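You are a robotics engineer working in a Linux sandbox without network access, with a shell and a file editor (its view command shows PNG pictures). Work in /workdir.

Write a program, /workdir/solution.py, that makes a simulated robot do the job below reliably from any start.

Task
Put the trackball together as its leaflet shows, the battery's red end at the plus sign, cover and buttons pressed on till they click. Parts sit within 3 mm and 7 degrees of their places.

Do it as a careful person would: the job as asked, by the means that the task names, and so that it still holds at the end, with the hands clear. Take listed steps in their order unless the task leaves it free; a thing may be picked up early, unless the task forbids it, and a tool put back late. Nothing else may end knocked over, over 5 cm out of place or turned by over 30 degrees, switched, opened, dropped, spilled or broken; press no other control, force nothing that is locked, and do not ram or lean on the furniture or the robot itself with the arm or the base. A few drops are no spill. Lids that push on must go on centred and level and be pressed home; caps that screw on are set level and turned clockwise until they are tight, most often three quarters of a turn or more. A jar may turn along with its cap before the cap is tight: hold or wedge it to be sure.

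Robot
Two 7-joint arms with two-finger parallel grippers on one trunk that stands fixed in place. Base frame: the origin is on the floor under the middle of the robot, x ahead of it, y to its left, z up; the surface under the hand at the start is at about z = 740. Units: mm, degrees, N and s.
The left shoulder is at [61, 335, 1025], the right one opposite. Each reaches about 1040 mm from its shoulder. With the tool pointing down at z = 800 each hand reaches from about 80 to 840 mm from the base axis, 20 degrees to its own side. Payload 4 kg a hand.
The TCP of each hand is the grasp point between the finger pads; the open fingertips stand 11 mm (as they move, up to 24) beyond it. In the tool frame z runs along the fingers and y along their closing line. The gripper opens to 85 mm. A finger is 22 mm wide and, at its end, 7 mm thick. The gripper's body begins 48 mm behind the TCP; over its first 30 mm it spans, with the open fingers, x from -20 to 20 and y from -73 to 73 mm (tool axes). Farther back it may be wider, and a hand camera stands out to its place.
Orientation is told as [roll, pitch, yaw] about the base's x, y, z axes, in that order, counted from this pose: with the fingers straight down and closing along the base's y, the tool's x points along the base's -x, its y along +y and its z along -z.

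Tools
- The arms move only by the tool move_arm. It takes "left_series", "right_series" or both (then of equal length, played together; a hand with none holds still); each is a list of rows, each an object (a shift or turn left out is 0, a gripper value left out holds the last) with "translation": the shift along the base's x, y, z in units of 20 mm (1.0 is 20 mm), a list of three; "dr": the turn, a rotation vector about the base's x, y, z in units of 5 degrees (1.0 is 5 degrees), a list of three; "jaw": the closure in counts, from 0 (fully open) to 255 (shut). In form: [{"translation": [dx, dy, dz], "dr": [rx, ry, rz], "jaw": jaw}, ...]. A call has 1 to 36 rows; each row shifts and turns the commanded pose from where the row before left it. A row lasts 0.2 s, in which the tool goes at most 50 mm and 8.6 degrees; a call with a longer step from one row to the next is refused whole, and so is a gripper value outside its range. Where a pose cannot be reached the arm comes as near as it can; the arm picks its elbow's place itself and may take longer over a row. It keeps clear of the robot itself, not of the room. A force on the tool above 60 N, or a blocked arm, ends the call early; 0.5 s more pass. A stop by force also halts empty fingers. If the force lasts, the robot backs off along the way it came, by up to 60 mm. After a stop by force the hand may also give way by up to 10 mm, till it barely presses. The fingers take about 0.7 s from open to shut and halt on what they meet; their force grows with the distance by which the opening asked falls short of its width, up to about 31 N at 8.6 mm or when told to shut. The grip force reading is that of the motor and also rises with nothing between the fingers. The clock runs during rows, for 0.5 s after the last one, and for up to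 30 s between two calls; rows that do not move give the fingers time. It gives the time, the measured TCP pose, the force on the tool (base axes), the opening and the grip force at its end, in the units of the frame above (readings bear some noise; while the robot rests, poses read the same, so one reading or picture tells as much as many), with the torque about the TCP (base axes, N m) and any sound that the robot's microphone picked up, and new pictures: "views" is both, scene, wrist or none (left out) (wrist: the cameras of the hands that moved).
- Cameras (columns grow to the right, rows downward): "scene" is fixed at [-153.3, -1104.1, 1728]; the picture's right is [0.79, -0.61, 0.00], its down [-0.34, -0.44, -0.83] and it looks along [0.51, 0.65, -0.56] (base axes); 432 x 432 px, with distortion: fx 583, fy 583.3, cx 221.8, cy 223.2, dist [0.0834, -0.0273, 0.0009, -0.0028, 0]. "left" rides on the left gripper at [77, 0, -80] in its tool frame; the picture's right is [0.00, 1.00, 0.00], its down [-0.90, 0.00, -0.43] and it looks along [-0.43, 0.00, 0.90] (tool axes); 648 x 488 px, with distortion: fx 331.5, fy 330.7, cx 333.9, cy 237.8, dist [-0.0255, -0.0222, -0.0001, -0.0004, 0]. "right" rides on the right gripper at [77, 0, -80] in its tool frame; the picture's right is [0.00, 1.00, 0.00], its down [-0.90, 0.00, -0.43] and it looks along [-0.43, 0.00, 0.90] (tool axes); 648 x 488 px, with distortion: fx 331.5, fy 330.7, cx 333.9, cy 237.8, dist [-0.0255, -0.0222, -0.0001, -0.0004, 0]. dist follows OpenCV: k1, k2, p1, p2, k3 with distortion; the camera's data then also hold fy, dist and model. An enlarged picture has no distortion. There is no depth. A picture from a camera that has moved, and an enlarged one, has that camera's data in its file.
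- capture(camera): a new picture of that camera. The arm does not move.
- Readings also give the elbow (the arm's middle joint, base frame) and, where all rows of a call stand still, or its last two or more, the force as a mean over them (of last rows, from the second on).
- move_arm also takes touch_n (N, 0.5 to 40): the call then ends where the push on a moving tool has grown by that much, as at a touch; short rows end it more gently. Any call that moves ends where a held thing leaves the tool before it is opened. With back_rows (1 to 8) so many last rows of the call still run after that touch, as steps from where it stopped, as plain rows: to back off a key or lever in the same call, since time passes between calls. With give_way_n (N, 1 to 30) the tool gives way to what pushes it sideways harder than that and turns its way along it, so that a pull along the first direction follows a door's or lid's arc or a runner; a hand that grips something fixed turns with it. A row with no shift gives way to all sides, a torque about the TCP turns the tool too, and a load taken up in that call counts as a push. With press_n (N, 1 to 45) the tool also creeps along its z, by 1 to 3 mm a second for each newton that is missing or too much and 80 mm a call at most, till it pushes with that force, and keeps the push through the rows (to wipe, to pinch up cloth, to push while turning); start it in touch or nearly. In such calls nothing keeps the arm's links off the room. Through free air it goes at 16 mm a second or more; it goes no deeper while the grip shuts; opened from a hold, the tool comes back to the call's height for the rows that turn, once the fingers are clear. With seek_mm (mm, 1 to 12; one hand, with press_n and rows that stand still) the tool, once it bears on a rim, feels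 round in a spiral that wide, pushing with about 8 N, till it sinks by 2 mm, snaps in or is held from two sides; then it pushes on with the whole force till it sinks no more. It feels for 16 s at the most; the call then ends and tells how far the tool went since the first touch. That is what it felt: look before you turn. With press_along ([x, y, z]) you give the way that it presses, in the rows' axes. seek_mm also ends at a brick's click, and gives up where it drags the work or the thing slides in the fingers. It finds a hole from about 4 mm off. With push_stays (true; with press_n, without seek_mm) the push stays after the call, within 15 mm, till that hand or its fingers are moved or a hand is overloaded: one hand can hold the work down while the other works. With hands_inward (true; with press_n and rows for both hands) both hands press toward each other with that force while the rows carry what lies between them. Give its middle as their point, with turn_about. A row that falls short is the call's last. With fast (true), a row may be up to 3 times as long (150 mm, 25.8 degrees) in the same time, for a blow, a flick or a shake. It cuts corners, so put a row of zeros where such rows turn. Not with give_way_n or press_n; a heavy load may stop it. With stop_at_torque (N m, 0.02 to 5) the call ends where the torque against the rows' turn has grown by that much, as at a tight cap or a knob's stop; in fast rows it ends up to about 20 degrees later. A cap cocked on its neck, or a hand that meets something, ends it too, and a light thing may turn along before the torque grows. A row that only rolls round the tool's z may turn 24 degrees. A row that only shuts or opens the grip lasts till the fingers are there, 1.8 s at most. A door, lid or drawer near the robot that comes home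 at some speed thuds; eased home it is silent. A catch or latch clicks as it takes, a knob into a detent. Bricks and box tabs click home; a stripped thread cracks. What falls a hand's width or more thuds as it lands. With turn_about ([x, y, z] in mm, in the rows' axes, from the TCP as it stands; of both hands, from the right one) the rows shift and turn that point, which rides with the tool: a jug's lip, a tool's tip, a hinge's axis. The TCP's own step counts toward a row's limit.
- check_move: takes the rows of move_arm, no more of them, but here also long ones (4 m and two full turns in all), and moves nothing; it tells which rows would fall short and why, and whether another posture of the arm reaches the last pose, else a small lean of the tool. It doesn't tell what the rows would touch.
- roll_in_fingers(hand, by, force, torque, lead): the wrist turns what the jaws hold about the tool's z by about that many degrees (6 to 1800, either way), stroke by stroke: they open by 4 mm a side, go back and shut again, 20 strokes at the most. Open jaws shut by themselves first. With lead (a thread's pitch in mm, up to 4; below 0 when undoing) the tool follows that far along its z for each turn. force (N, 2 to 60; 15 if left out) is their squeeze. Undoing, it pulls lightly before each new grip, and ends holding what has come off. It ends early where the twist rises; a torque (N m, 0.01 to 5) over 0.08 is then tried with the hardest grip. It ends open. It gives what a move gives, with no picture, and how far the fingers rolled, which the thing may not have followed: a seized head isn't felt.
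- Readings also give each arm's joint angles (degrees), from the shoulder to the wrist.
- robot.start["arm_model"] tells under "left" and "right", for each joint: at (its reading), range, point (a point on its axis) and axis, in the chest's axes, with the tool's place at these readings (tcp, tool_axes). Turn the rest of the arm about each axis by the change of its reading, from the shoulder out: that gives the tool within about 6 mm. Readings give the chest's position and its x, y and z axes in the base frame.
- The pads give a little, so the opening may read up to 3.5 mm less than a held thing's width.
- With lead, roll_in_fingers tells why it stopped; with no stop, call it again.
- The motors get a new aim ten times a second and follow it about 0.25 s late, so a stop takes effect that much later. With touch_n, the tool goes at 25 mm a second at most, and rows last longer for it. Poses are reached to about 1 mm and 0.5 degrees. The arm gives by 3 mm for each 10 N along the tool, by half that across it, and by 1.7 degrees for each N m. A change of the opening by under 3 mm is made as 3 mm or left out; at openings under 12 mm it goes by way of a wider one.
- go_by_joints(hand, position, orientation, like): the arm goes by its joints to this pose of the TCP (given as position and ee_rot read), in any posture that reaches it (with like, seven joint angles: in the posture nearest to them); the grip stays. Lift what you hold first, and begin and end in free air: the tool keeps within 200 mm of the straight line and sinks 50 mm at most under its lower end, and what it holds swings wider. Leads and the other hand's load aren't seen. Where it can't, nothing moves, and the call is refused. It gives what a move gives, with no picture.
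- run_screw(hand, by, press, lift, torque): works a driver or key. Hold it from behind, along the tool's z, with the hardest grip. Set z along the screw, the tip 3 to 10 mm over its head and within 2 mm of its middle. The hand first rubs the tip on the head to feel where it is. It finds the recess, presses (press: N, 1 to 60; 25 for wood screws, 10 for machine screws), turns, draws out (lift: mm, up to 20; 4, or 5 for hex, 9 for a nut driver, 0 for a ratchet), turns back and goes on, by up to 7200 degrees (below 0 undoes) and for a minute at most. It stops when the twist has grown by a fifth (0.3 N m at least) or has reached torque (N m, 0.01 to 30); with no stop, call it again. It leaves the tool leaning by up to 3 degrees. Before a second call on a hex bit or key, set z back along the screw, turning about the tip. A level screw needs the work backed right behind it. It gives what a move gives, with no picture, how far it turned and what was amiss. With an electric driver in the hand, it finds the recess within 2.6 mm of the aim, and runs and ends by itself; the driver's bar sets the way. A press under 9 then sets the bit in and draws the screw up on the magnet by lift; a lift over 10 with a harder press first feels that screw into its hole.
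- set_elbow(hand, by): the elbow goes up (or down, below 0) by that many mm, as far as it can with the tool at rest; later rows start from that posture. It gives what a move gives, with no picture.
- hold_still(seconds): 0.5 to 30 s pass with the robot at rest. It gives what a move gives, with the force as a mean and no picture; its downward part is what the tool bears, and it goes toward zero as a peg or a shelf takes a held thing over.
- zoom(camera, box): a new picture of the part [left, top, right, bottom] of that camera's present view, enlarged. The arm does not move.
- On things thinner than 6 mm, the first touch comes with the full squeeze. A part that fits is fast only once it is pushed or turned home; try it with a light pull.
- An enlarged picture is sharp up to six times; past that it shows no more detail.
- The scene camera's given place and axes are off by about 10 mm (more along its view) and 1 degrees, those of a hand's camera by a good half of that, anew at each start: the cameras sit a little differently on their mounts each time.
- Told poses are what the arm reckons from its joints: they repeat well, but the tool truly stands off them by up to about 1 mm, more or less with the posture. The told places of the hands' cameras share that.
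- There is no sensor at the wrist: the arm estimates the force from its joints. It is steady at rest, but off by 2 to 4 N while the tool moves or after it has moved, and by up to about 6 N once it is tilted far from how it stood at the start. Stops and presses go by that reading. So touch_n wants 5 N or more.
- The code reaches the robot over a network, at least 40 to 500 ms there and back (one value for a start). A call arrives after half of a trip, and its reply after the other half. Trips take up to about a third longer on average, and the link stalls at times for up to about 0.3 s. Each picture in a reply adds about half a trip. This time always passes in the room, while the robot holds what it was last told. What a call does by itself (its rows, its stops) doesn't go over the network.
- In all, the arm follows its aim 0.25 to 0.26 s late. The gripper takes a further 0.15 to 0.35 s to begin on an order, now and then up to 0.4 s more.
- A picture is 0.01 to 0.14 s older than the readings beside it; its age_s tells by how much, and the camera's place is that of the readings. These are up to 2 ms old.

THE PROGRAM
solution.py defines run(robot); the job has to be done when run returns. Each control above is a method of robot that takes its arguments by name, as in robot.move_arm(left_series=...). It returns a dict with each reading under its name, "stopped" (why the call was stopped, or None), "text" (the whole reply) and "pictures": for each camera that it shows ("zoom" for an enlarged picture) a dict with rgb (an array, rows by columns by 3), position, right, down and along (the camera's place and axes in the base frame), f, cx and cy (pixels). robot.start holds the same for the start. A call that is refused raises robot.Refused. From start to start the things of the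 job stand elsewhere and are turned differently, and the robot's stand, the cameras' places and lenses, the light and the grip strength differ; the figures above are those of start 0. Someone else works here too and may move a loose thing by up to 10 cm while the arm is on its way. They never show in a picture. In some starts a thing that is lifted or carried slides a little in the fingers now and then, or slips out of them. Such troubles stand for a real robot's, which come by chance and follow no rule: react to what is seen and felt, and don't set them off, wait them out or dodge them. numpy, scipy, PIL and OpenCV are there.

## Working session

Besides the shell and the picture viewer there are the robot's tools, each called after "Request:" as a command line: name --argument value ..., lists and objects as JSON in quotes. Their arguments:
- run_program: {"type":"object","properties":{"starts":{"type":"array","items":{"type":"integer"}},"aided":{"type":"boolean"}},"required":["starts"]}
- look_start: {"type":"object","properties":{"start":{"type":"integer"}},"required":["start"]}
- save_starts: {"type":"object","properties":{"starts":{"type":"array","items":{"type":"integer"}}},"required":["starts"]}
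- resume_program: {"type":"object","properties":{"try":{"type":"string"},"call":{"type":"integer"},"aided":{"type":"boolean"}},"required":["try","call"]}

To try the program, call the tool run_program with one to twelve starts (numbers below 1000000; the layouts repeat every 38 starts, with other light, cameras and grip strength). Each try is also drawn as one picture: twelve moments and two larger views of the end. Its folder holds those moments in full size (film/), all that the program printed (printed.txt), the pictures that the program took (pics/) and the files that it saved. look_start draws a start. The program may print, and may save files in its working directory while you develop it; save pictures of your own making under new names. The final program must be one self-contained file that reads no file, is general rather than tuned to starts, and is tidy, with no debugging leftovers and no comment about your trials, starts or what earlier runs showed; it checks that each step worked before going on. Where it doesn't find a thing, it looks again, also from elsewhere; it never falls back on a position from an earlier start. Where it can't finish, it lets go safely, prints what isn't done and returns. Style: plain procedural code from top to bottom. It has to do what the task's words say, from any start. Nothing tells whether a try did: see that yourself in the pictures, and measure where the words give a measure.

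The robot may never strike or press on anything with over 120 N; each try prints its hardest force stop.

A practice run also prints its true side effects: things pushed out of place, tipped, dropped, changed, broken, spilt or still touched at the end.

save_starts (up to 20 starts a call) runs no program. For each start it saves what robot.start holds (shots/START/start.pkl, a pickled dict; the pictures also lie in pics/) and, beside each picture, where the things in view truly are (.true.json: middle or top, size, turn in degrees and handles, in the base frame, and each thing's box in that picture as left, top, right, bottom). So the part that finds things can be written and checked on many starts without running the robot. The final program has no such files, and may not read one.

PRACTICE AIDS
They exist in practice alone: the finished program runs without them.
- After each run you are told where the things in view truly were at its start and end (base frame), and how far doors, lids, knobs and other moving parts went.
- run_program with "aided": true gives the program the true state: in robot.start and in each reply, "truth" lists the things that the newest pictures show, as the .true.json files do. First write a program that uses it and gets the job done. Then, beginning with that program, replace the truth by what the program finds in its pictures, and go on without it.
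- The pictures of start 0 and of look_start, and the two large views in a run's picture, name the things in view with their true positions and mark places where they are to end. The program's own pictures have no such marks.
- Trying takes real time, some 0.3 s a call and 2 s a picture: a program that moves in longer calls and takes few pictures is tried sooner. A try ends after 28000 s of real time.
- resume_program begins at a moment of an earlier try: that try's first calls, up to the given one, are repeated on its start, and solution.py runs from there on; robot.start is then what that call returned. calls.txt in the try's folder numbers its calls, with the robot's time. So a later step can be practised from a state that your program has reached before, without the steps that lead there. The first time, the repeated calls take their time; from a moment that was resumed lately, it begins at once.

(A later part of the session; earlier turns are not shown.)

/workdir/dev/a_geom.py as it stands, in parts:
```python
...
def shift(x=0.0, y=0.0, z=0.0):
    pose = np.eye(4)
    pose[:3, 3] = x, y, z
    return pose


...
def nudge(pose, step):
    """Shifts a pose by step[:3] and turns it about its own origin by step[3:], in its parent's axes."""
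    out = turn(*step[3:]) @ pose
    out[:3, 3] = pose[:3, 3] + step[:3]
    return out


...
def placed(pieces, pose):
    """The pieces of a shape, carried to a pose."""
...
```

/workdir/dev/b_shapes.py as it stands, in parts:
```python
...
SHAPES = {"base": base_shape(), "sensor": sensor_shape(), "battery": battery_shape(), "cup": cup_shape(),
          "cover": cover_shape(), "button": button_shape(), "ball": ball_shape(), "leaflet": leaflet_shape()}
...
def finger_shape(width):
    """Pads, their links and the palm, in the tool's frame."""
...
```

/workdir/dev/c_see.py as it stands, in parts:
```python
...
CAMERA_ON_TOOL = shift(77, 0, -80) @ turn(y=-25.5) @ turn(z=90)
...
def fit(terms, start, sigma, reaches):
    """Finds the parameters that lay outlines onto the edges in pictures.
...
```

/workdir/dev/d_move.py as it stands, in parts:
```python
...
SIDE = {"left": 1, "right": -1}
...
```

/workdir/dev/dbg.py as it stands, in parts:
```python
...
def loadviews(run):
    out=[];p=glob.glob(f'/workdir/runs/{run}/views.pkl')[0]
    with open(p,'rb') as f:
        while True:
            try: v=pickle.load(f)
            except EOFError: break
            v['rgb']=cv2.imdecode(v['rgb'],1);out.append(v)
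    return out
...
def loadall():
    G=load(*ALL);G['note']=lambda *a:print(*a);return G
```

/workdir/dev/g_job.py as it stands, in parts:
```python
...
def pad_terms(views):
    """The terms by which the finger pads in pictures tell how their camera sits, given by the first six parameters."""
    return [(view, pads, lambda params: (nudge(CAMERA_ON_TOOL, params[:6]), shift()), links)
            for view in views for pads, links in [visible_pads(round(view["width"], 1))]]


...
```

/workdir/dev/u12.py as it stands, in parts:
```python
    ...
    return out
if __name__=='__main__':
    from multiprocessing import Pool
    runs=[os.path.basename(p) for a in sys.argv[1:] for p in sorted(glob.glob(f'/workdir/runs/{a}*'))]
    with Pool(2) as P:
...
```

```bash
cd /workdir/dev && cat b_shapes.py | sed -n 60,119p; cat dbg.py | head -70; cat ed.py; cat chk.py
```

```text
def ball_shape():
    k = np.arange(400) + 0.5
    height, around = 1 - 2 * k / len(k), k * math.pi * (3 - math.sqrt(5))
    across = np.sqrt(1 - height ** 2)
    return [solid(21.6 * np.c_[across * np.cos(around), across * np.sin(around), height], "red", 6.0)]


def leaflet_shape():
    """The leaflet and its prop, with room to spare at the sides; its frame lies in the middle of its foot."""
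    return [solid(np.vstack([box(0, 193, -240, 240, -1, 0), box(153, 160, -240, 240, 264, 265)]))]


SHAPES = {"base": base_shape(), "sensor": sensor_shape(), "battery": battery_shape(), "cup": cup_shape(),
          "cover": cover_shape(), "button": button_shape(), "ball": ball_shape(), "leaflet": leaflet_shape()}
CRADLE = [solid(box(-20, 20, -16, 16, -11, -3))]  # what a raised battery lies in, in the battery's frame

# Where each kind of part belongs in the base's frame, and in how many turns about its own z it is the same.
SEATS = {"sensor": [shift(0, WELL, 10)], "battery": [shift(0, BAY, 17)], "cup": [shift(0, WELL, 21)],
         "cover": [shift(0, BAY, 11)], "button": [shift(x, 22.3, 12) @ turn(z=90) for x in (47.1, -47.1)],
         "ball": [shift(0, WELL, 42)]}
SYMMETRY = {"sensor": 2, "battery": 1, "cup": 24, "cover": 2, "button": 2, "ball": 24}


def fingertip(width):
    """How far the fingertips stand beyond the TCP at this opening."""
    return math.sqrt(57.5 ** 2 - (width / 2 - 5.7) ** 2) - 33


@functools.lru_cache(maxsize=None)
def visible_pads(width):
    """The finger pads as the camera sees them, and the links that hide their rear ends."""
    tip, inner = fingertip(width), width / 2
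    outline = rounded(21.6, 75, 4.5, 0, tip - 37.2, 3)
    outline[:, 1] = np.maximum(outline[:, 1], tip - 37.2)
    pad = layers((outline, inner + 0.1), (outline, inner + 6.8))[:, [0, 2, 1]]
    links = [solid(box(-8, 8, inner + 7, inner + 14, tip - 60, tip - 8) * [1, side, 1]) for side in (1, -1)]
    palm = solid(box(-20, 20, -70, 70, -90, tip - 38))
    return [solid(pad * [1, side, 1], "dark") for side in (1, -1)], links + [palm]


@functools.lru_cache(maxsize=None)
def finger_shape(width):
    """Pads, their links and the palm, in the tool's frame."""
    tip, inner = fingertip(width), width / 2
    knuckle = box(-14, 14, inner + 2, inner + 32, tip - 48, tip - 38)
    crank = 0.68 - 0.8 * width / 85
    span, level = 37.6 + 31.7 * math.cos(crank), 31.7 * math.sin(crank) - 83.5
    finger = [(box(-11, 11, inner, inner + 7.5, tip - 37.5, tip), 2.0),
              (np.vstack([box(-7.5, 7.5, inner + 6, inner + 13.5, tip - 20, tip - 6.5), knuckle]), 3.0),
              (np.vstack([knuckle, box(-14, 14, 0, span, level - 8, level + 6), box(-20, 20, 0, 36, -78, -48)]), 8.0)]
    return [solid(corners * [1, side, 1], "dark", spacing) for corners, spacing in finger for side in (1, -1)]


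@functools.lru_cache(maxsize=None)
def hand_shape(width):
    """The fingers, with the gripper's body, its camera and the wrist."""
    body = [box(-54, 40, -45, 45, -130, -78), box(66, 100, -22, 22, -125, -81), box(-47, 84, -47, 47, -330, -125)]
    return finger_shape(width) + [solid(corners, "dark", 15.0) for corners in body]


import sys,pickle,os
sys.path.insert(0,'/workdir/dev')
from mos import mosaic
import numpy as np, cv2
np.set_printoptions(precision=2,suppress=True,linewidth=170)
def load(*names):
    g={'__name__':'sol'}
    for n in names: exec(compile(open(f'/workdir/dev/{n}.py').read(),n,'exec'),g)
    return g
def gam(rgb,g=0.6): return (255*(rgb[...,::-1]/255.)**g).astype('uint8').copy()
def overlay(G,view,items,reach=1.0,z=2,crop=True,size=None):
    im=cv2.resize(gam(view['rgb']),None,fx=z,fy=z,interpolation=cv2.INTER_CUBIC);allp=[]
    for camera,pieces,pose,bl in items:
        o=G['outline_in_view'](view,camera,pieces,pose,bl)
        off,w,_=G['find_edges'](view,o,reach)
        for p,n,d,k,s in zip(o['pixels'],o['normals'],off,w,o['scale']):
            q=(p+0.5)*z-0.5;allp.append(q)
            c=(0,0,255) if k<0.2 else (0,255,0) if abs(d/s)<2*(0.15+0.35/s) else (0,255,255)
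            cv2.circle(im,(int(q[0]*8),int(q[1]*8)),9,c,-1,cv2.LINE_AA,3)
    if crop and allp:
        a=np.array(allp);lo=np.maximum(a.min(0)-25,0).astype(int);hi=(a.max(0)+25).astype(int)
        im=im[lo[1]:hi[1],lo[0]:hi[0]]
    if size:
        k=min(size/im.shape[1],size/im.shape[0]);im=cv2.resize(im,None,fx=k,fy=k,interpolation=cv2.INTER_AREA)
    return im
def orth(G,v,cam,o,ax,ay,xr,yr,s=5,grid=10,g=0.55,gain=None):
    xs=np.arange(xr[0],xr[1],1/s);ys=np.arange(yr[1],yr[0],-1/s)
    X,Y=np.meshgrid(xs,ys)
    P=np.array(o)+X[...,None]*np.array(ax)+Y[...,None]*np.array(ay)
    uv=G['project'](v,G['apply'](G['inverse'](cam),P)).astype('float32')
    im=cv2.remap(gam(v['rgb'],g),uv[...,0],uv[...,1],cv2.INTER_CUBIC)
    if gain: im=np.clip((im.astype(float)-np.percentile(im,1))*gain,0,255).astype('uint8')
    ov=im.copy()
    for x in range(int(np.ceil(xr[0]/grid))*grid,int(xr[1]),grid):
        u=int(round((x-xr[0])*s));cv2.line(ov,(u,0),(u,im.shape[0]),(255,255,0),1);cv2.putText(im,str(x),(u+1,10),0,0.4,(0,255,255),1)
    for y in range(int(np.ceil(yr[0]/grid))*grid,int(yr[1]),grid):
        u=int(round((yr[1]-y)*s));cv2.line(ov,(0,u),(im.shape[1],u),(255,255,0),1);cv2.putText(im,str(y),(0,u-1),0,0.4,(0,255,255),1)
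    return cv2.addWeighted(im,0.75,ov,0.25,0)
def wire(G,v,cam,pieces,pose,z=2,g=0.55,gain=None,col=(0,255,0)):
    im=cv2.resize(gam(v['rgb'],g),None,fx=z,fy=z,interpolation=cv2.INTER_CUBIC)
    if gain: im=np.clip((im.astype(float)-np.percentile(im,1))*gain,0,255).astype('uint8')
    eye=G['apply'](G['inverse'](pose),cam[:3,3]);sol=[p for p in pieces if 'planes' in p]
    for p in pieces:
        e=p['edges'];to=G['unit'](eye-e[:,:3]);f1=(e[:,6:9]*to).sum(1)>0;f2=(e[:,9:]*to).sum(1)>0
        k=(f1!=f2)|(f1&f2&((e[:,6:9]*e[:,9:]).sum(1)<0.93));k&=~G['rays_hit'](sol,e[:,:3]+to*0.3,eye,-0.1)
        for q in G['project'](v,G['apply'](G['inverse'](cam)@pose,e[k,:3])):
            q=(q+0.5)*z-0.5;cv2.circle(im,(int(q[0]*8),int(q[1]*8)),5,col,-1,cv2.LINE_AA,3)
    return im
import json,glob
def pics(run):
    out=[]
    for f in sorted(glob.glob(f'/workdir/runs/{run}*/pics/*.png')):
        j=json.load(open(f[:-4]+'.json'));j['rgb']=cv2.imread(f)[...,::-1].copy();j['name']=os.path.basename(f)[:-4];out.append(j)
    return out
def loadlog(path):
    L,T=pickle.load(open(path,'rb'))
    bias={v['hand']:v['tool'][:3,3]-v['read'][:3,3] for v in L if v['tag']=='start'}
    for v in L: v['rgb']=cv2.imdecode(v['rgb'],1);v['tool'][:3,3]-=bias[v['hand']]
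    return L,T
def loadviews(run):
    out=[];p=glob.glob(f'/workdir/runs/{run}/views.pkl')[0]
    with open(p,'rb') as f:
        while True:
            try: v=pickle.load(f)
            except EOFError: break
            v['rgb']=cv2.imdecode(v['rgb'],1);out.append(v)
    return out
ALL=['a_geom','b_shapes','c_see','d_move','e_find','f_plan','g_job']
def loadall():
    G=load(*ALL);G['note']=lambda *a:print(*a);return G
def sub(p,a,b,n=1):
    s=open(p).read();assert s.count(a)>=1,(p,a);assert n!=1 or s.count(a)==1,(p,a,s.count(a));open(p,'w').write(s.replace(a,b))
def between(p,a,b,new):
    s=open(p).read();i=s.index(a);j=s.index(b,i) if b else len(s);open(p,'w').write(s[:i]+new+s[j:])
import sys, numpy as np
# start: base x y yaw | sensor x y z yaw | cup x y z | ball x y z | cover x y z yaw | button x y z yaw | button x y z yaw
for line in sys.stdin:
    if not line.strip(): continue
    s, rest = line.split(":"); P = [np.array(p.split(), float) for p in rest.split("|")]
    bx, by, a = P[0]; c, n = np.cos(np.radians(a)), np.sin(np.radians(a))
    seats = [[(0, 26.15, 755, 0)], [(0, 26.15, 769, None)], [(0, 26.15, 782, None)], [(0, -43, 763, 0)]] + [[(47.1, 22.3, 763, 0), (-47.1, 22.3, 763, 0)]] * 2
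    D, A = [], []
    for p, ss in zip(P[1:], seats):
        q = np.array([c * (p[0] - bx) + n * (p[1] - by), -n * (p[0] - bx) + c * (p[1] - by), p[2]])
        D.append(min(np.linalg.norm(q - t[:3]) for t in ss))
        if ss[0][3] is not None: A.append(abs((p[3] - a + 90) % 180 - 90))
    print(s, "mm", np.round(D, 1), "deg", A)
```

```bash
cd /workdir/dev && cat f_plan.py
```

```text
# ---------------------------------------------------------------------------
# Choosing how to take a part
# ---------------------------------------------------------------------------

# Where a part can be pinched: the point between the pads, the turn from the part's y to their closing line, the width,
# how far the tips may reach past the point (best first), and the cost of choosing this pinch.
ACROSS, ALONG, THROUGH = [(0, 0, 0), (0, 0, 180)], [(0, 0, 90), (0, 0, -90)], [(90, 0, 0), (-90, 0, 0)]
PINCHES = {"sensor": [((0, 0, 6), ACROSS[:1], 24, (4.7, 3.0, 2.0), 0), ((0, 0, 7), ALONG[:1], 18, (3.5,), 2),
                      ((0, 0, 1), ALONG[:1], 44, (6.0, 3.0), 3), ((0, 0, 5), THROUGH, 10, (5.0,), 4)],
           "battery": [*[((x, 0, 0), ACROSS, 14, (5.7, 4.0, 2.3), abs(x) / 10) for x in (0, 5, -5)],
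                       ((0, 0, 0), ALONG, 50, (4.0,), 2)],
           "cup": [((0, 0, 9), ACROSS[:1], 52, (5.0, 3.0), 0), ((0, 0, 8), THROUGH, 16, (2.0,), 4)],
           "cover": [*[((x, 0, 20), ACROSS[:1], 38, (9.0, 5.0), abs(x) / 12) for x in (0, 14, -14)],
                     ((0, 0, 20), ALONG[:1], 78, (9.0, 5.0), 2), ((0, 0, 7), ALONG[:1], 73, (3.0,), 3),
                     ((0, 0, 12), THROUGH, 24, (2.0,), 4)],
           "button": [*[((x, 0, 16), ACROSS[:1], 20, (4.5, 2.5, 1.0), abs(x) / 10) for x in (0, 12, -12)],
                      ((0, 0, 16), ALONG[:1], 52, (5.0, 3.0), 3), ((0, 0, 12), ALONG[:1], 52, (3.0,), 5),
                      ((0, 0, 11), THROUGH, 22, (6.0,), 4)],
           "ball": [((0, 0, 0), ACROSS[:1], 44, (10.0, 6.0), 0)]}
# Boxes (height of the middle, size) by whose edges and corners a part can be drawn out of a tight place.
BOXES = {"sensor": [(5, (18, 24, 10)), (1, (44, 24, 2))], "battery": [(0, (50, 14, 14))], "cup": [(8, (52, 0, 16))],
         "cover": [(12, (73, 34, 24)), (20, (78, 38, 0))], "button": [(16, (52, 20, 12))], "ball": [(0, (44, 0, 0))]}
# How a part may be let go on the way to its seat, the handiest first.
WAYSIDE_RESTS = {"sensor": [shift(z=8), shift(z=2) @ ON_SIDE["sensor"], UPSIDE_DOWN["sensor"]],
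                 "battery": [shift(z=7)],
                 "cup": [shift(), ON_SIDE["cup"], UPSIDE_DOWN["cup"]],
                 "cover": [shift(), ON_SIDE["cover"], UPSIDE_DOWN["cover"]],
                 "button": [shift(), shift(z=3) @ ON_SIDE["button"], UPSIDE_DOWN["button"]],
                 "ball": [shift(z=22)]}
MAY_FALL = {"sensor": 4.0, "button": 4.5, "ball": 7.0}  # how far above its seat a part may be let go
HOVER = 46.0


def edge_pinches(kind):
    """Pinches near the edges and corners of a part."""
    pinches = []
    for (height, size), (axis, spins) in itertools.product(BOXES[kind], enumerate((ALONG, ACROSS, THROUGH))):
        insets = [(0, length / 2 - 5, 5 - length / 2) if length > 15 and k != axis else (0,)
                  for k, length in enumerate(size)]
        pinches += [((x, y, z + height), spins, size[axis], (4.0, 1.9), 5 + norm([x, y, z]) / 10)
                    for x, y, z in itertools.product(*insets) if size[axis] > 6]
    return pinches


@functools.lru_cache(maxsize=None)
def grips_of(kind, by_edges):
    """All grips of a kind of part: the tool's poses in the part's frame, their widths and their costs."""
    leans, points, grips = [0, 5, 10, 15, 20, *range(27, 180, 7)], cloud_of(SHAPES[kind]), []
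    pinches = list(itertools.product(PINCHES[kind], (0, 3, -3, 6, -6)))
    if by_edges:
        pinches += itertools.product(edge_pinches(kind), (0, 8, -8))
    for (point, spins, width, bites, cost), aside in pinches:
        for spin, lean, bite in itertools.product(spins, {*leans, *(-lean for lean in leans)}, bites):
            tips = shift(*point) @ turn(*spin) @ turn(y=lean) @ DOWN @ shift(aside, 0, bite)
            x, y, z = apply(inverse(tips), points).T
            if not np.any((abs(x) < 12) & ((abs(y) > width / 2 + 1) & (z < 1) | (z < -50))):
                shallowness = (bites[0] - bite) / bites[0]
                grips.append((tips @ shift(z=-fingertip(width)), width, cost + 2 * shallowness + (aside / 8) ** 2))
    return tuple(np.array(column) for column in zip(*grips))


def same_poses(kind, poses):
    return np.array([pose @ turn(z=360 * k / SYMMETRY[kind]) for pose in poses for k in range(SYMMETRY[kind])])


def depth_outside(points, piece, reach):
    """Roughly the least distance of the points from a solid, or the reach if it is more."""
    low, high = piece["corners"].min(axis=0) - reach, piece["corners"].max(axis=0) + reach
    near = points[np.all((points > low) & (points < high), axis=1)]
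    return (near @ piece["planes"][:, :3].T + piece["planes"][:, 3]).max(axis=1).min(initial=reach)


def cloud_of(pieces):
    return np.vstack([np.vstack([piece["edges"][:, :3], piece["corners"]]) for piece in solids_of(pieces)])


def clearance(pieces, tool, solids, reach=8.0):
    """The gap between a shape that rides on the tool and the solids around it."""
    points = apply(tool, cloud_of(pieces))
    low, high = points.min(axis=0) - reach, points.max(axis=0) + reach
    near = [piece for piece in solids
            if np.all(piece["corners"].max(axis=0) > low) and np.all(piece["corners"].min(axis=0) < high)]
    corners = apply(inverse(tool), np.vstack([np.zeros((0, 3))] + [piece["corners"] for piece in near]))
    return min([depth_outside(points, piece, reach) for piece in near]
               + [depth_outside(corners, piece, reach) for piece in solids_of(pieces)])


def stance_costs(hand, tools, widths):
    """How awkward each tool pose is for an arm; endless where it is out of reach or too near the table."""
    flat = tools.reshape(-1, 4, 4)
    costs = np.full(len(flat), np.inf)
    widths = np.broadcast_to(widths, tools.shape[:-2]).ravel()
    for width in np.unique(widths):
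        rows = np.flatnonzero((widths == width) & (flat[:, 2, 2] < -0.45))
        corners = np.vstack([piece["corners"] for piece in hand_shape(width)])
        heights = flat[rows, 2, :3] @ corners.T + flat[rows, 2, 3:] - TABLE
        low = (heights - np.where(corners[:, 2] < -40, 6.0, 0.0)).min(axis=1)
        effort = np.maximum(strain(hand, flat[rows]), strain(hand, raised(flat[rows], HOVER)))
        lean = np.degrees(np.arccos(np.minimum(-flat[rows, 2, 2], 1)))
        cost = 1.2 * effort ** 2 + (lean / 22) ** 2
        costs[rows] = np.where((effort < 1) & (low > 1.0), cost, np.inf)
    return costs.reshape(tools.shape[:-2])


def crowding(job, tool, width, solids):
    """The cost of the fingers' nearness to other things at a tool pose; endless where they would touch."""
    gap = min(clearance(hand_shape(min(width + 5, 85)), tool, solids, 5.0),
              clearance(finger_shape(width)[:2], tool, solids, 5.0))
    if gap < 0.3:
        return np.inf
    fingers = apply(tool, cloud_of(finger_shape(min(width + 8, 85))))
    fingers = fingers[fingers[:, 2] < TABLE + 38]
    body = apply(tool, cloud_of(hand_shape(width)[4:]))
    body = body[body[:, 2] < TABLE + 45]
    return (2.5 * ((5 - gap) / 5) ** 2 + 5 * np.sum(room_at(job["room"], fingers) < 2) / max(len(fingers), 50)
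            + 4 * min(np.sum(room_at(job["headroom"], body) < 7), 3))


def best_stance(job, tools, costs, width, solids):
    """The cheapest of the tool poses, as (cost, index)."""
    best = (np.inf, 0)
    for k in np.argsort(costs):
        if costs[k] >= best[0]:
            break
        best = min(best, (costs[k] + crowding(job, tools[k], width, solids), k))
    return best


def plan_move(job, part, goals, onward=0.0, by_edges=False):
    """The best hand and grip to bring a loose part to one of the goals, which may each add an onward cost; or None."""
    kind, seated = part["kind"], on_base(job, goals[0])
    grips, widths, grip_costs = grips_of(kind, by_edges)
    starts, ends = same_poses(kind, [part["pose"]]), same_poses(kind, goals)
    onward = np.repeat(np.broadcast_to(onward, len(goals)), SYMMETRY[kind])
    picks, places = starts[None] @ grips[:, None], raised(ends, MAY_FALL.get(kind, 0.0) * seated)[None] @ grips[:, None]
    solids = surroundings(job, part)
    options = []
    for hand in SIDE:
        pick_costs, place_costs = stance_costs(hand, picks, widths[:, None]), np.full(places.shape[:2], np.inf)
        usable = np.isfinite(pick_costs).any(axis=1)
        place_costs[usable] = stance_costs(hand, places[usable], widths[usable, None]) + onward
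        place_costs[seated & (places[..., 2, 0] < -0.57)] = np.inf  # the camera would hang too low to see the seat
        for failed_hand, failed in job["failed grips"]:
            near = np.linalg.norm(picks[..., :3, 3] - failed[:3, 3], axis=-1) < 8
            alike = near & (abs(picks[..., :3, 1] @ failed[:3, 1]) > 0.95)
            pick_costs += alike * (1.0 + (hand == failed_hand) + 2 * (picks[..., :3, 0] @ failed[:3, 0] > 0.9))
        least = grip_costs + pick_costs.min(axis=1) + place_costs.min(axis=1)
        options += [(least[g], hand, g, pick_costs[g], place_costs[g]) for g in np.flatnonzero(np.isfinite(least))]
    best = None
    for tried, (least, hand, g, pick_costs, place_costs) in enumerate(sorted(options, key=lambda option: option[0])):
        if best and (least > best["cost"] or tried > 400):
            break
        pick_cost, start = best_stance(job, picks[g], pick_costs, widths[g], solids)
        if pick_cost < np.inf:
            place_cost, end = best_stance(job, places[g], place_costs, widths[g], solids)
            cost = grip_costs[g] + pick_cost + place_cost
            if cost < (best["cost"] if best else np.inf):
                best = {"cost": cost, "part": part, "hand": hand, "grip": grips[g], "width": widths[g],
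                        "start": starts[start], "goal": ends[end], "detour": not seated}
    return best


def free_spots(job, part, count):
    """Places on the table where a part can be set down and taken again, handiest first."""
    spots = np.array([[x, y, TABLE] for x in range(360, 800, 8) for y in range(-400, 450, 8)
                      if cv2.pointPolygonTest(job["work area"], (x, y), False) > 0], float)
    room = room_at(job["room"], spots)
    for piece in surroundings(job, part):
        outline = cv2.convexHull(piece["corners"][:, :2].astype(np.float32))
        room = np.minimum(room, [-cv2.pointPolygonTest(outline, spot[:2], True) for spot in spots])
    need = np.linalg.norm(cloud_of(SHAPES[part["kind"]])[:, :2], axis=1).max() + 8
    stretch = np.hypot(spots[:, 0] - 60, abs(spots[:, 1]) + 330)
    merit = np.minimum(room, need + 25) - 0.4 * np.maximum(stretch - 690, 0)
    chosen = []
    for k in np.argsort(-merit):
        if room[k] > need and len(chosen) < count and all(norm(spots[k] - other) > 60 for other in chosen):
            chosen.append(spots[k])
    return chosen


def plan_detour(job, part, seats):
    """The first of the moves by way of free spots, and turning the part up if need be, that end at a seat; or None."""
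    goals, onward, best = [], [], None
    spots = free_spots(job, part, 3)
    for rest in WAYSIDE_RESTS[part["kind"]]:
        handier = len(goals)
        for pose in [shift(*spot) @ turn(z=angle) @ rest for spot in spots for angle in range(0, 360, 45)]:
            there = dict(part, pose=pose)
            later = dict(job, loose=[there if other is part else other for other in job["loose"]])
            plan = plan_move(later, there, seats)
            if handier and not plan:
                plan = plan_move(later, there, goals[:handier], onward[:handier])
            if plan:
                goals.append(pose)
                onward.append(plan["cost"] + 3)
        best = plan_move(job, part, goals, onward, True) if goals else None
        if best and best["cost"] < min(onward) + 12:
            break
    return best


def plan_drag(job, part):
    """The hand, the pose of its shut fingertips on a hemmed-in part, and the way to draw that free; or None."""
    kind, pose, solids = part["kind"], part["pose"], surroundings(job, part)
    middle, heights = middle_of(kind, pose), apply(pose, cloud_of(SHAPES[kind]))[:, 2]
    walls = [piece for piece in solids if piece["corners"][:, 2].max() > heights.min() + 3]

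    def merit(way):
        gaps = [clearance(SHAPES[kind], shift(*(way * share + [0, 0, 1.5])) @ pose, walls, 12)
                for share in (0.2, 0.4, 0.6, 0.8, 1)]
        tried = sum(norm(middle - place) < 10 and way @ other > 0.8 * way @ way for place, other in job["drags"])
        inward = min(cv2.pointPolygonTest(job["work area"], (middle + way)[:2], True), 0)
        room = min(room_at(job["room"], (middle + way)[None])[0], 30)
        return 3 * np.minimum(gaps, 0).sum() + gaps[-1] + 0.2 * room + 0.3 * inward - 40 * tried

    way = max((apply(turn(z=heading(pose) + angle), [26, 0, 0]) for angle in range(0, 360, 15)), key=merit)
    tools = np.array([tool_at(*middle[:2], heights.max(), yaw, lean) @ shift(9 * np.sign(lean), 0, -fingertip(0))
                      for yaw in range(0, 360, 30) for lean in (0, 15, -15, 30, -30)])
    ends = shift(*way) @ tools
    crowded = [max(crowding(job, tool, 0, solids) for tool in pair) for pair in zip(tools, ends)]
    costs = {hand: np.maximum(stance_costs(hand, tools, 0), stance_costs(hand, ends, 0)) + crowded for hand in SIDE}
    hand = min(costs, key=lambda hand: costs[hand].min())
    return (hand, tools[costs[hand].argmin()], way) if costs[hand].min() < np.inf else None
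```

```bash
cd /workdir/dev && cat z_notes.py; cat mk.py; grep -n "calibrate" ../runs/044_start213/notes.txt; python3 - <<'E'
from dbg import *
V=loadviews('044_start213')
for v in V[:16]: print(v['hand'],v['width'],v['focal'],[k for k in v.keys()], None if v.get('base') is None else v['base'][:3,3])
E
```

```text
import pickle
np.set_printoptions(precision=2, suppress=True, linewidth=200)
LOG = {"views": 0, "clock": 0.0, "file": open("notes.txt", "w")}
def fmt(a):
    if isinstance(a, float): return "%.2f" % a
    if isinstance(a, list):
        try: return str(np.array(a, float)).replace("\n", "")
        except Exception: return str(a)
    return str(a)
def note(*args):
    print("%6.1f v%d" % (LOG["clock"], LOG["views"]), *map(fmt, args), flush=True, file=LOG["file"])
def note_view(job, view):
    v = {k: view[k] for k in view if k != "rgb"}
    v.update(rgb=cv2.imencode(".png", view["rgb"])[1], clock=LOG["clock"], mounts={h: m.copy() for h, m in job["mounts"].items()}, base=job["base"],
             fitted=list(job["fitted"]), loose=[dict(p) for p in job["loose"]], leaflets=job["leaflets"], truth=job["readings"].get("truth"))
    with open("views.pkl", "ab") as f: pickle.dump(v, f)
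    LOG["views"] += 1
def note_reply(job, name, arguments, reply):
    LOG["clock"] = reply.get("clock", LOG["clock"])
    odd = [l[:260] for l in reply["text"].split("\n") if name not in ("capture", "zoom") and not l.startswith(("left", "right", "clock", "chest")) and l.strip()]
    if odd: note("    [%s]" % name, odd)
def note_state(job):
    note("base", job["base"][:3, 3], heading(job["base"]), "leaflet", [f[:2, 3] for f in job["leaflets"]])
    for p in job["loose"]: note("  ", p["kind"], p["pose"][:3, 3], heading(p["pose"]), "up", p["pose"][2, :3])
NAMES = {"sensor": "sensor board", "battery": "blue battery", "cup": "bearing cup", "cover": "palm cover", "button": "click button", "ball": "trackball ball"}
MID = {"sensor": 5, "battery": 0, "cup": 8, "cover": 12, "button": 11, "ball": 0}
def truth_of(job, kind, pose=None):
    T = [t for t in job["readings"].get("truth") or [] if NAMES[kind].split()[-1] == t["name"].split()[-1]]
    if not T: return ""
    if pose is None: return [(t["centre"], t["yaw"], t["tilt"]) for t in T]
    c = apply(pose, [0, 0, MID[kind]]); t = min(T, key=lambda t: norm(c - t["centre"]))
    return "ERR %s tilt true %s est %.1f" % (c - t["centre"], t["tilt"], math.degrees(math.asin(abs(pose[2, 0])) if kind == "battery" else math.acos(np.clip(pose[2, 2], -1, 1))))
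def note_round(job): LOG["fitted"] = len(job["fitted"])
import sys,re
names=['a_geom','b_shapes','c_see','d_move','e_find','f_plan','g_job']
s=''.join(open(f'/workdir/dev/{n}.py').read().rstrip('\n')+'\n\n\n' for n in names).rstrip('\n')+'\n'
if sys.argv[1:]==['final']: s=''.join(l for l in s.splitlines(True) if not re.match(r'\s*note(_\w+)?\(',l))
else: s+=open('/workdir/dev/z_notes.py').read()+''.join(open(f'/workdir/dev/{n}.py').read() for n in sys.argv[1:])
compile(s,'solution','exec');open('/workdir/solution.py','w').write(s)
2:  44.1 v10 calibrate right [-3.3   3.19 -3.32 -0.97 -0.24  0.34] [0.75 0.93 0.99 0.99 0.99 0.95 0.91] [1301.  340.  803.  356.]
3:  67.2 v14 calibrate left [-12.15  -0.29   4.87   0.04  -0.02  -0.44] [0.95 0.97 0.97 1.   0.95 0.93 0.91] [1255.  384.  789.  383.]
left 85.1 [331.5 330.7] ['hand', 'width', 'tool', 'focal', 'centre', 'dist', 'rgb', 'clock', 'mounts', 'base', 'fitted', 'loose', 'leaflets', 'truth'] None
left 85.1 [331.5 330.7] ['hand', 'width', 'tool', 'focal', 'centre', 'dist', 'rgb', 'clock', 'mounts', 'base', 'fitted', 'loose', 'leaflets', 'truth'] None
left 85.1 [331.5 330.7] ['hand', 'width', 'tool', 'focal', 'centre', 'dist', 'rgb', 'clock', 'mounts', 'base', 'fitted', 'loose', 'leaflets', 'truth'] None
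right 85.1 [331.5 330.7] ['hand', 'width', 'tool', 'focal', 'centre', 'dist', 'rgb', 'clock', 'mounts', 'base', 'fitted', 'loose', 'leaflets', 'truth'] None
right 85.1 [331.5 330.7] ['hand', 'width', 'tool', 'focal', 'centre', 'dist', 'rgb', 'clock', 'mounts', 'base', 'fitted', 'loose', 'leaflets', 'truth'] None
right 85.1 [331.5 330.7] ['hand', 'width', 'tool', 'focal', 'centre', 'dist', 'rgb', 'clock', 'mounts', 'base', 'fitted', 'loose', 'leaflets', 'truth'] None
right 85.1 [331.5 330.7] ['hand', 'width', 'tool', 'focal', 'centre', 'dist', 'rgb', 'clock', 'mounts', 'base', 'fitted', 'loose', 'leaflets', 'truth'] [564.93 -15.07 740.  ]
right 85.1 [331.5 330.7] ['hand', 'width', 'tool', 'focal', 'centre', 'dist', 'rgb', 'clock', 'mounts', 'base', 'fitted', 'loose', 'leaflets', 'truth'] [564.93 -15.07 740.  ]
right 85.1 [331.5 330.7] ['hand', 'width', 'tool', 'focal', 'centre', 'dist', 'rgb', 'clock', 'mounts', 'base', 'fitted', 'loose', 'leaflets', 'truth'] [564.93 -15.07 740.  ]
right 85.1 [331.5 330.7] ['hand', 'width', 'tool', 'focal', 'centre', 'dist', 'rgb', 'clock', 'mounts', 'base', 'fitted', 'loose', 'leaflets', 'truth'] [564.93 -15.07 740.  ]
left 85.1 [331.5 330.7] ['hand', 'width', 'tool', 'focal', 'centre', 'dist', 'rgb', 'clock', 'mounts', 'base', 'fitted', 'loose', 'leaflets', 'truth'] [566.19 -14.38 740.  ]
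left 85.1 [331.5 330.7] ['hand', 'width', 'tool', 'focal', 'centre', 'dist', 'rgb', 'clock', 'mounts', 'base', 'fitted', 'loose', 'leaflets', 'truth'] [566.19 -14.38 740.  ]
left 85.1 [331.5 330.7] ['hand', 'width', 'tool', 'focal', 'centre', 'dist', 'rgb', 'clock', 'mounts', 'base', 'fitted', 'loose', 'leaflets', 'truth'] [566.19 -14.38 740.  ]
left 85.1 [331.5 330.7] ['hand', 'width', 'tool', 'focal', 'centre', 'dist', 'rgb', 'clock', 'mounts', 'base', 'fitted', 'loose', 'leaflets', 'truth'] [566.19 -14.38 740.  ]
left 29.6 [535.4 535.4] ['hand', 'width', 'tool', 'focal', 'centre', 'dist', 'rgb', 'clock', 'mounts', 'base', 'fitted', 'loose', 'leaflets', 'truth'] [567.22 -14.69 740.  ]
left 29.6 [768. 768.] ['hand', 'width', 'tool', 'focal', 'centre', 'dist', 'rgb', 'clock', 'mounts', 'base', 'fitted', 'loose', 'leaflets', 'truth'] [567.22 -14.69 740.  ]
```

```bash
cd /workdir/dev && cat > u13.py <<'E'
from dbg import *
import re,sys
G=loadall();G['note']=lambda *a:None;globals().update({k:v for k,v in G.items() if k[0]!='_'})
def joint(views,mount,base,sigma,reaches,padw=1):
    def poses_at(tool, params):
        return tool @ nudge(CAMERA_ON_TOOL, params[:6]), nudge(base, np.r_[params[6:8], 0, 0, 0, params[8]])
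    terms = [(view, SHAPES["base"], functools.partial(poses_at, view["tool"]), placed(finger_shape(85), view["tool"])) for view in views]
    params, counts = fit(terms + pad_terms(views)*padw, np.r_[mount, 0, 0, 0], sigma, reaches)
    n=len(views)
    return params[:6], poses_at(shift(), params)[1], counts[:n].sum(0), counts[n:].sum(0)
def test(run):
    V=loadviews(run);out=[]
    for hand in SIDE:
        own=[v for v in V[:14] if v['hand']==hand]
        if len(own)<6: continue
        base=V[14]['base']
        if base is None: continue
        p0=fit(pad_terms(own[:3]),np.zeros(6),[5,5,8,0.3,0.3,0.3],[14,12,8,5,5])[0]
        m,b,cb,cp=joint(own,p0,base,[5,5,5,1,1,1,5,5,3],[8,6,4,4,2,2,1,1,1])
        p=fit(pad_terms(own),m,[3,1,0.3,0.01,0.01,0.01],[6,4,2,1,1])[0]
        m2,b2,cb2,cp2=joint(own,p,nudge(b,np.zeros(6)),[5,5,5,1,1,1,5,5,3],[2,1.5,1,1,1])
        m3,b3,cb3,cp3=joint(own,p0,base,[5,5,5,1,1,1,5,5,3],[8,6,4,4,2,2,1,1,1],3)
        s=run+' '+hand[0]
        for mm,bb,c1,c2 in ((m,b,cb,cp),(m2,b2,cb2,cp2),(m3,b3,cb3,cp3)):
            q=fit(pad_terms(own),mm,[3,1,0.3,0.01,0.01,0.01],[6,4,2,1,1])[0]
            s+=' | %s b%.2f p%.2f res %s'%(mm[:4].round(1),c1[1]/c1[0],c2[1]/c2[0],(q-mm)[:2].round(1))
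        out.append(re.sub(r' +',' ',s))
    return '\n'.join(out)
if __name__=='__main__':
    from multiprocessing import Pool
    runs=[os.path.basename(p) for a in sys.argv[1:] for p in sorted(glob.glob(f'/workdir/runs/{a}*'))]
    with Pool(2) as P:
        for o in P.imap(test,runs): print(o,flush=True)
E
time python3 u13.py 043 044
```

```text
043_start190 l | [-0.7 8. 0.3 0.2] b0.91 p0.67 res [-0. -0.] | [-0.7 8. 0.3 0.2] b0.91 p0.68 res [-0.1 -0. ] | [-0.7 7.9 0.6 0.1] b0.86 p0.66 res [-0. 0.]
043_start190 r | [ 3.4 2.1 -2.3 -0.1] b0.95 p0.65 res [-0.2 0. ] | [ 3.4 2.1 -2.3 -0.1] b0.94 p0.65 res [-0.2 0. ] | [ 3.2 2.1 -2. -0.1] b0.91 p0.63 res [-0. 0.]
043_start191 l | [-3.3 3.6 -5.6 -0.1] b0.94 p0.71 res [-0.3 -0. ] | [-3.3 3.6 -5.6 -0.1] b0.94 p0.70 res [-0.3 -0. ] | [-3.6 3.5 -5. -0.1] b0.90 p0.70 res [-0. -0.]
043_start191 r | [-2. 7. 1.7 -0.2] b0.92 p0.64 res [-0. 0.] | [-2. 7. 1.7 -0.2] b0.92 p0.64 res [-0. 0.] | [-2. 7. 1.7 -0.2] b0.92 p0.64 res [-0. 0.]
043_start192 l | [-3.9 1.9 1.7 -0.6] b0.90 p0.69 res [-0.3 0. ] | [-3.9 1.9 1.7 -0.7] b0.90 p0.68 res [-0.3 0. ] | [-4.2 1.9 2.1 -0.6] b0.86 p0.67 res [-0.1 -0. ]
043_start192 r | [ 0.2 0.6 12.1 0.3] b0.94 p0.62 res [-0.1 -0. ] | [ 0.2 0.6 12.1 0.3] b0.94 p0.62 res [-0.1 -0. ] | [ 0.1 0.5 12.2 0.3] b0.93 p0.60 res [-0. -0.]
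043_start193 l | [ 4.7 0.5 6.2 -0.9] b0.93 p0.66 res [-0.1 -0. ] | [ 4.7 0.5 6.1 -0.9] b0.93 p0.66 res [-0.1 -0. ] | [ 4.6 0.4 6.2 -0.9] b0.91 p0.66 res [-0. -0.]
043_start193 r | [-0.7 -2. 2.4 -0.3] b0.90 p0.56 res [0. 0.] | [-0.7 -2. 2.4 -0.3] b0.90 p0.56 res [-0. 0.] | [-0.7 -2. 2.4 -0.3] b0.90 p0.56 res [-0. 0.]
043_start194 l | [-1.4 1.1 -8.3 0.6] b0.94 p0.64 res [-0.1 -0. ] | [-1.4 1.1 -8.4 0.6] b0.94 p0.64 res [-0.1 -0. ] | [-1.4 1.1 -8.3 0.6] b0.94 p0.64 res [-0. -0.]
043_start194 r | [ 6.2 2.8 -0.2 0.3] b0.91 p0.64 res [-0. -0.] | [ 6.2 2.8 -0.1 0.3] b0.90 p0.64 res [-0. -0.] | [ 6.1 2.9 -0.3 0.2] b0.91 p0.64 res [ 0. -0.]
043_start195 l | [1.9 0.7 1.6 0.3] b0.94 p0.70 res [-0.1 -0. ] | [1.9 0.7 1.6 0.3] b0.94 p0.70 res [-0.1 -0. ] | [1.8 0.6 1.8 0.3] b0.94 p0.69 res [-0. -0.]
043_start195 r | [ 3.6 1. -1.6 -0.4] b0.94 p0.66 res [-0.1 0. ] | [ 3.6 1. -1.7 -0.4] b0.94 p0.66 res [-0.1 0. ] | [ 3.5 1. -1.5 -0.4] b0.94 p0.66 res [-0. 0.]
043_start196 l | [-0. 1.1 -3.8 0.1] b0.93 p0.67 res [-0. 0.] | [-0. 1.1 -3.8 0.1] b0.93 p0.67 res [-0. 0.] | [-0.1 1.2 -3.6 0.2] b0.93 p0.68 res [-0. 0.]
043_start196 r | [-5.4 2.5 10.6 -0.2] b0.93 p0.63 res [-0.1 -0. ] | [-5.4 2.5 10.6 -0.2] b0.93 p0.63 res [-0.1 -0. ] | [-5.4 2.5 10.7 -0.2] b0.93 p0.63 res [-0. -0.]
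043_start197 l | [-3.6 4.7 -2.2 0.5] b0.97 p0.68 res [-0.1 -0. ] | [-3.6 4.7 -2.2 0.5] b0.97 p0.68 res [-0.1 -0. ] | [-3.7 4.7 -2.1 0.5] b0.97 p0.68 res [-0. 0.]
043_start197 r | [ 0.1 -0.4 -8.3 -0.4] b0.90 p0.41 res [-0.8 0.6] | [ 0.1 -0.4 -8.3 -0.4] b0.90 p0.41 res [-0.8 0.6] | [-0.9 0.4 -7.2 -0.3] b0.87 p0.65 res [-0.1 -0. ]
043_start198 l | [-0.9 -3.6 -1.2 0.1] b0.95 p0.69 res [-0.4 0.1] | [-0.9 -3.6 -1.2 0.1] b0.95 p0.69 res [-0.4 0.1] | [-1.4 -3.4 -0.7 0.2] b0.94 p0.69 res [-0.1 0. ]
043_start198 r | [ 9.7 -4.3 3.5 0.1] b0.92 p0.63 res [-0.5 0.2] | [ 9.7 -4.3 3.6 0.1] b0.92 p0.63 res [-0.5 0.2] | [ 9.2 -4.3 4.4 0.1] b0.92 p0.66 res [-0.1 0. ]
043_start199 l | [ 4.3 5.6 -13.5 -0.4] b0.92 p0.66 res [-0.1 -0. ] | [ 4.3 5.6 -13.5 -0.4] b0.92 p0.66 res [-0.1 -0. ] | [ 4.2 5.6 -13.4 -0.4] b0.92 p0.66 res [-0. -0.]
043_start199 r | [-5.9 -3.6 5.6 0.1] b0.87 p0.66 res [ 0. -0.] | [-5.9 -3.6 5.6 0.1] b0.86 p0.66 res [ 0. -0.] | [-5.9 -3.6 5.6 0.1] b0.86 p0.66 res [ 0. -0.]
043_start200 l | [ 4.8 -4.8 -5.7 -0.1] b0.96 p0.66 res [-0.4 -0.1] | [ 4.8 -4.8 -5.7 -0.1] b0.96 p0.66 res [-0.4 -0.1] | [ 4.5 -4.9 -5.1 -0.1] b0.92 p0.65 res [-0.1 0. ]
043_start200 r | [ 1.7 1.2 -2. -0.5] b0.94 p0.65 res [-0.1 -0. ] | [ 1.7 1.2 -2. -0.5] b0.94 p0.65 res [-0.1 -0. ] | [ 1.6 1.2 -1.9 -0.5] b0.95 p0.65 res [-0. -0.]
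043_start201 l | [ 0.6 1.9 -10.5 -0.5] b0.85 p0.62 res [-0.4 0. ] | [ 0.6 1.9 -10.5 -0.5] b0.85 p0.62 res [-0.4 0. ] | [ 0.2 2. -10. -0.4] b0.85 p0.62 res [-0.1 -0. ]
043_start201 r | [ 5.5 0.2 -7.3 0.1] b0.94 p0.64 res [-0.2 -0. ] | [ 5.5 0.2 -7.3 0.1] b0.94 p0.63 res [-0.2 -0. ] | [ 5.3 0.2 -7.2 0.1] b0.94 p0.64 res [-0.1 -0. ]
044_start202 l | [-11.1 5. 16.4 -0.1] b0.96 p0.68 res [-0.1 0. ] | [-11.1 5. 16.4 -0.1] b0.96 p0.68 res [-0.1 0. ] | [-11.2 5.1 16.6 -0. ] b0.95 p0.68 res [-0. -0.]
044_start202 r | [-2.4 -3.6 -0.7 0.1] b0.92 p0.67 res [-0.1 0. ] | [-2.4 -3.6 -0.7 0.1] b0.92 p0.67 res [-0.1 0. ] | [-2.5 -3.6 -0.5 0.1] b0.92 p0.67 res [-0. 0.]
044_start203 l | [-4.7 -3.2 3.9 -0.6] b0.93 p0.64 res [-0.1 0. ] | [-4.7 -3.2 3.8 -0.6] b0.93 p0.64 res [-0.1 0. ] | [-4.7 -3.1 4. -0.6] b0.93 p0.64 res [-0. 0.]
044_start203 r | [ 10.3 1.9 -12.4 -0.1] b0.90 p0.40 res [-1. -0.5] | [ 10.3 1.9 -12.4 -0.1] b0.90 p0.40 res [-1. -0.5] | [ 9. 0.7 -11.1 -0.4] b0.79 p0.65 res [-0.1 0. ]
044_start204 l | [-6.2 -3.6 6.8 0.2] b0.88 p0.63 res [-0.4 -0.2] | [-6.3 -3.6 6.9 0.2] b0.87 p0.63 res [-0.4 -0.2] | [-6.6 -4. 7.3 0.2] b0.83 p0.63 res [-0.1 -0. ]
044_start204 r | [ 5.9 2. -9.4 0.3] b0.94 p0.67 res [-0.1 0. ] | [ 5.9 2. -9.4 0.3] b0.94 p0.67 res [-0.1 0. ] | [ 5.8 2. -9.3 0.2] b0.94 p0.67 res [-0. 0.]
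044_start205 l | [-5.4 -6.7 11. -0.5] b0.95 p0.24 res [0.1 0. ] | [-5.4 -6.7 11. -0.5] b0.95 p0.24 res [0.1 0. ] | [-5.2 -6.7 13.4 -0.4] b0.78 p0.61 res [-0. -0.]
044_start205 r | [ 5.5 -3. -6.6 -0.5] b0.91 p0.61 res [-0.3 -0.1] | [ 5.5 -3.1 -6.6 -0.5] b0.91 p0.61 res [-0.3 -0.1] | [ 5.2 -3.1 -6.4 -0.6] b0.91 p0.60 res [-0.1 -0. ]
044_start206 l | [-2.8 -1.7 2.3 -0. ] b0.94 p0.38 res [-0.9 -0.6] | [-2.8 -1.7 2.4 -0. ] b0.95 p0.38 res [-0.9 -0.6] | [-3.9 -2.9 3.7 -0.3] b0.82 p0.67 res [-0. 0.]
044_start206 r | [ 4.6 3.7 -2.9 0.1] b0.94 p0.59 res [-0.5 0.2] | [ 4.6 3.7 -2.9 0.1] b0.93 p0.61 res [-0.5 0.1] | [ 4. 3.8 -2.2 0.1] b0.93 p0.62 res [-0. 0.]
044_start207 l | [ 7.2 0.7 -12.2 -0.3] b0.95 p0.65 res [-0.3 0. ] | [ 7.2 0.7 -12.2 -0.3] b0.95 p0.65 res [-0.3 0. ] | [ 6.9 0.7 -12. -0.3] b0.95 p0.65 res [-0.1 -0. ]
044_start207 r | [-1.7 -3.9 -4. -0.2] b0.93 p0.58 res [-0.2 0. ] | [-1.7 -3.9 -4. -0.2] b0.93 p0.58 res [-0.2 0. ] | [-1.9 -3.9 -3.7 -0.2] b0.93 p0.58 res [-0.1 0. ]
044_start208 l | [ 1.5 -0.6 2.6 0.2] b0.94 p0.44 res [-0.5 -0.4] | [ 1.5 -0.6 2.5 0.2] b0.94 p0.44 res [-0.5 -0.4] | [ 0.9 -1.4 3.5 0. ] b0.88 p0.66 res [-0. 0.]
044_start208 r | [-8. -2.7 10.9 -0.2] b0.92 p0.68 res [-0.1 0. ] | [-8. -2.7 10.9 -0.2] b0.92 p0.68 res [-0.1 0. ] | [-8.1 -2.7 11.1 -0.2] b0.92 p0.68 res [-0. 0.]
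044_start209 l | [-0.6 -1.4 -2.4 0.3] b0.96 p0.72 res [-0.2 -0. ] | [-0.6 -1.4 -2.4 0.3] b0.96 p0.72 res [-0.2 -0. ] | [-0.7 -1.4 -2.1 0.3] b0.96 p0.71 res [-0. 0.]
044_start209 r | [ 0.2 6. -13.6 -0.4] b0.94 p0.47 res [-0.4 0.3] | [ 0.2 6. -13.6 -0.4] b0.94 p0.47 res [-0.4 0.3] | [ -0.2 6.3 -12.6 -0.4] b0.93 p0.67 res [-0. 0.]
044_start210 l | [ 6.3 -1.9 -11.6 0.1] b0.91 p0.65 res [-0.5 -0. ] | [ 6.3 -1.9 -11.7 0.1] b0.91 p0.65 res [-0.5 -0. ] | [ 5.8 -1.8 -10.9 0.1] b0.87 p0.65 res [-0.1 0. ]
044_start210 r | [-2.7 -0.9 1.2 -0.1] b0.93 p0.62 res [-0.2 -0. ] | [-2.6 -0.9 1.2 -0.1] b0.93 p0.62 res [-0.2 -0. ] | [-2.8 -1. 1.5 -0.1] b0.93 p0.62 res [-0. 0.]
044_start211 l | [ 3. -2.8 -3.6 0.2] b0.95 p0.70 res [-0. 0.] | [ 3. -2.8 -3.6 0.2] b0.95 p0.70 res [-0. 0.] | [ 3. -2.7 -3.6 0.2] b0.95 p0.70 res [-0. 0.]
044_start211 r | [-1.3 2.3 6.7 0.1] b0.95 p0.62 res [-0.2 0. ] | [-1.3 2.3 6.7 0.1] b0.95 p0.62 res [-0.2 0. ] | [-1.4 2.4 6.8 0.1] b0.95 p0.62 res [-0. 0.]
044_start212 l | [-2.7 6.3 -9.6 0.5] b0.93 p0.64 res [-0.2 -0.1] | [-2.7 6.3 -9.6 0.5] b0.93 p0.64 res [-0.2 -0.1] | [-2.9 6. -9.3 0.5] b0.92 p0.64 res [-0. -0.]
044_start212 r | [ 0.6 4. -6. -0.4] b0.91 p0.62 res [-0. -0.] | [ 0.6 4. -6. -0.4] b0.91 p0.62 res [-0. -0.] | [ 0.5 4. -5.9 -0.4] b0.91 p0.62 res [-0. -0.]
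044_start213 l | [-12.1 -0.3 4.9 0. ] b0.95 p0.37 res [2.2 0.3] | [-11.8 -0.1 5. 0.1] b0.95 p0.40 res [2. 0.3] | [-8.9 0.6 6.7 0.3] b0.86 p0.70 res [ 0.1 -0. ]
044_start213 r | [-3.3 3.2 -3.3 -1. ] b0.93 p0.62 res [-0.2 -0. ] | [-3.3 3.2 -3.3 -1. ] b0.94 p0.62 res [-0.3 -0. ] | [-3.5 3. -2.8 -1. ] b0.92 p0.62 res [-0.1 -0. ]
real	0m52.396s
user	1m40.754s
sys	0m1.539s
```

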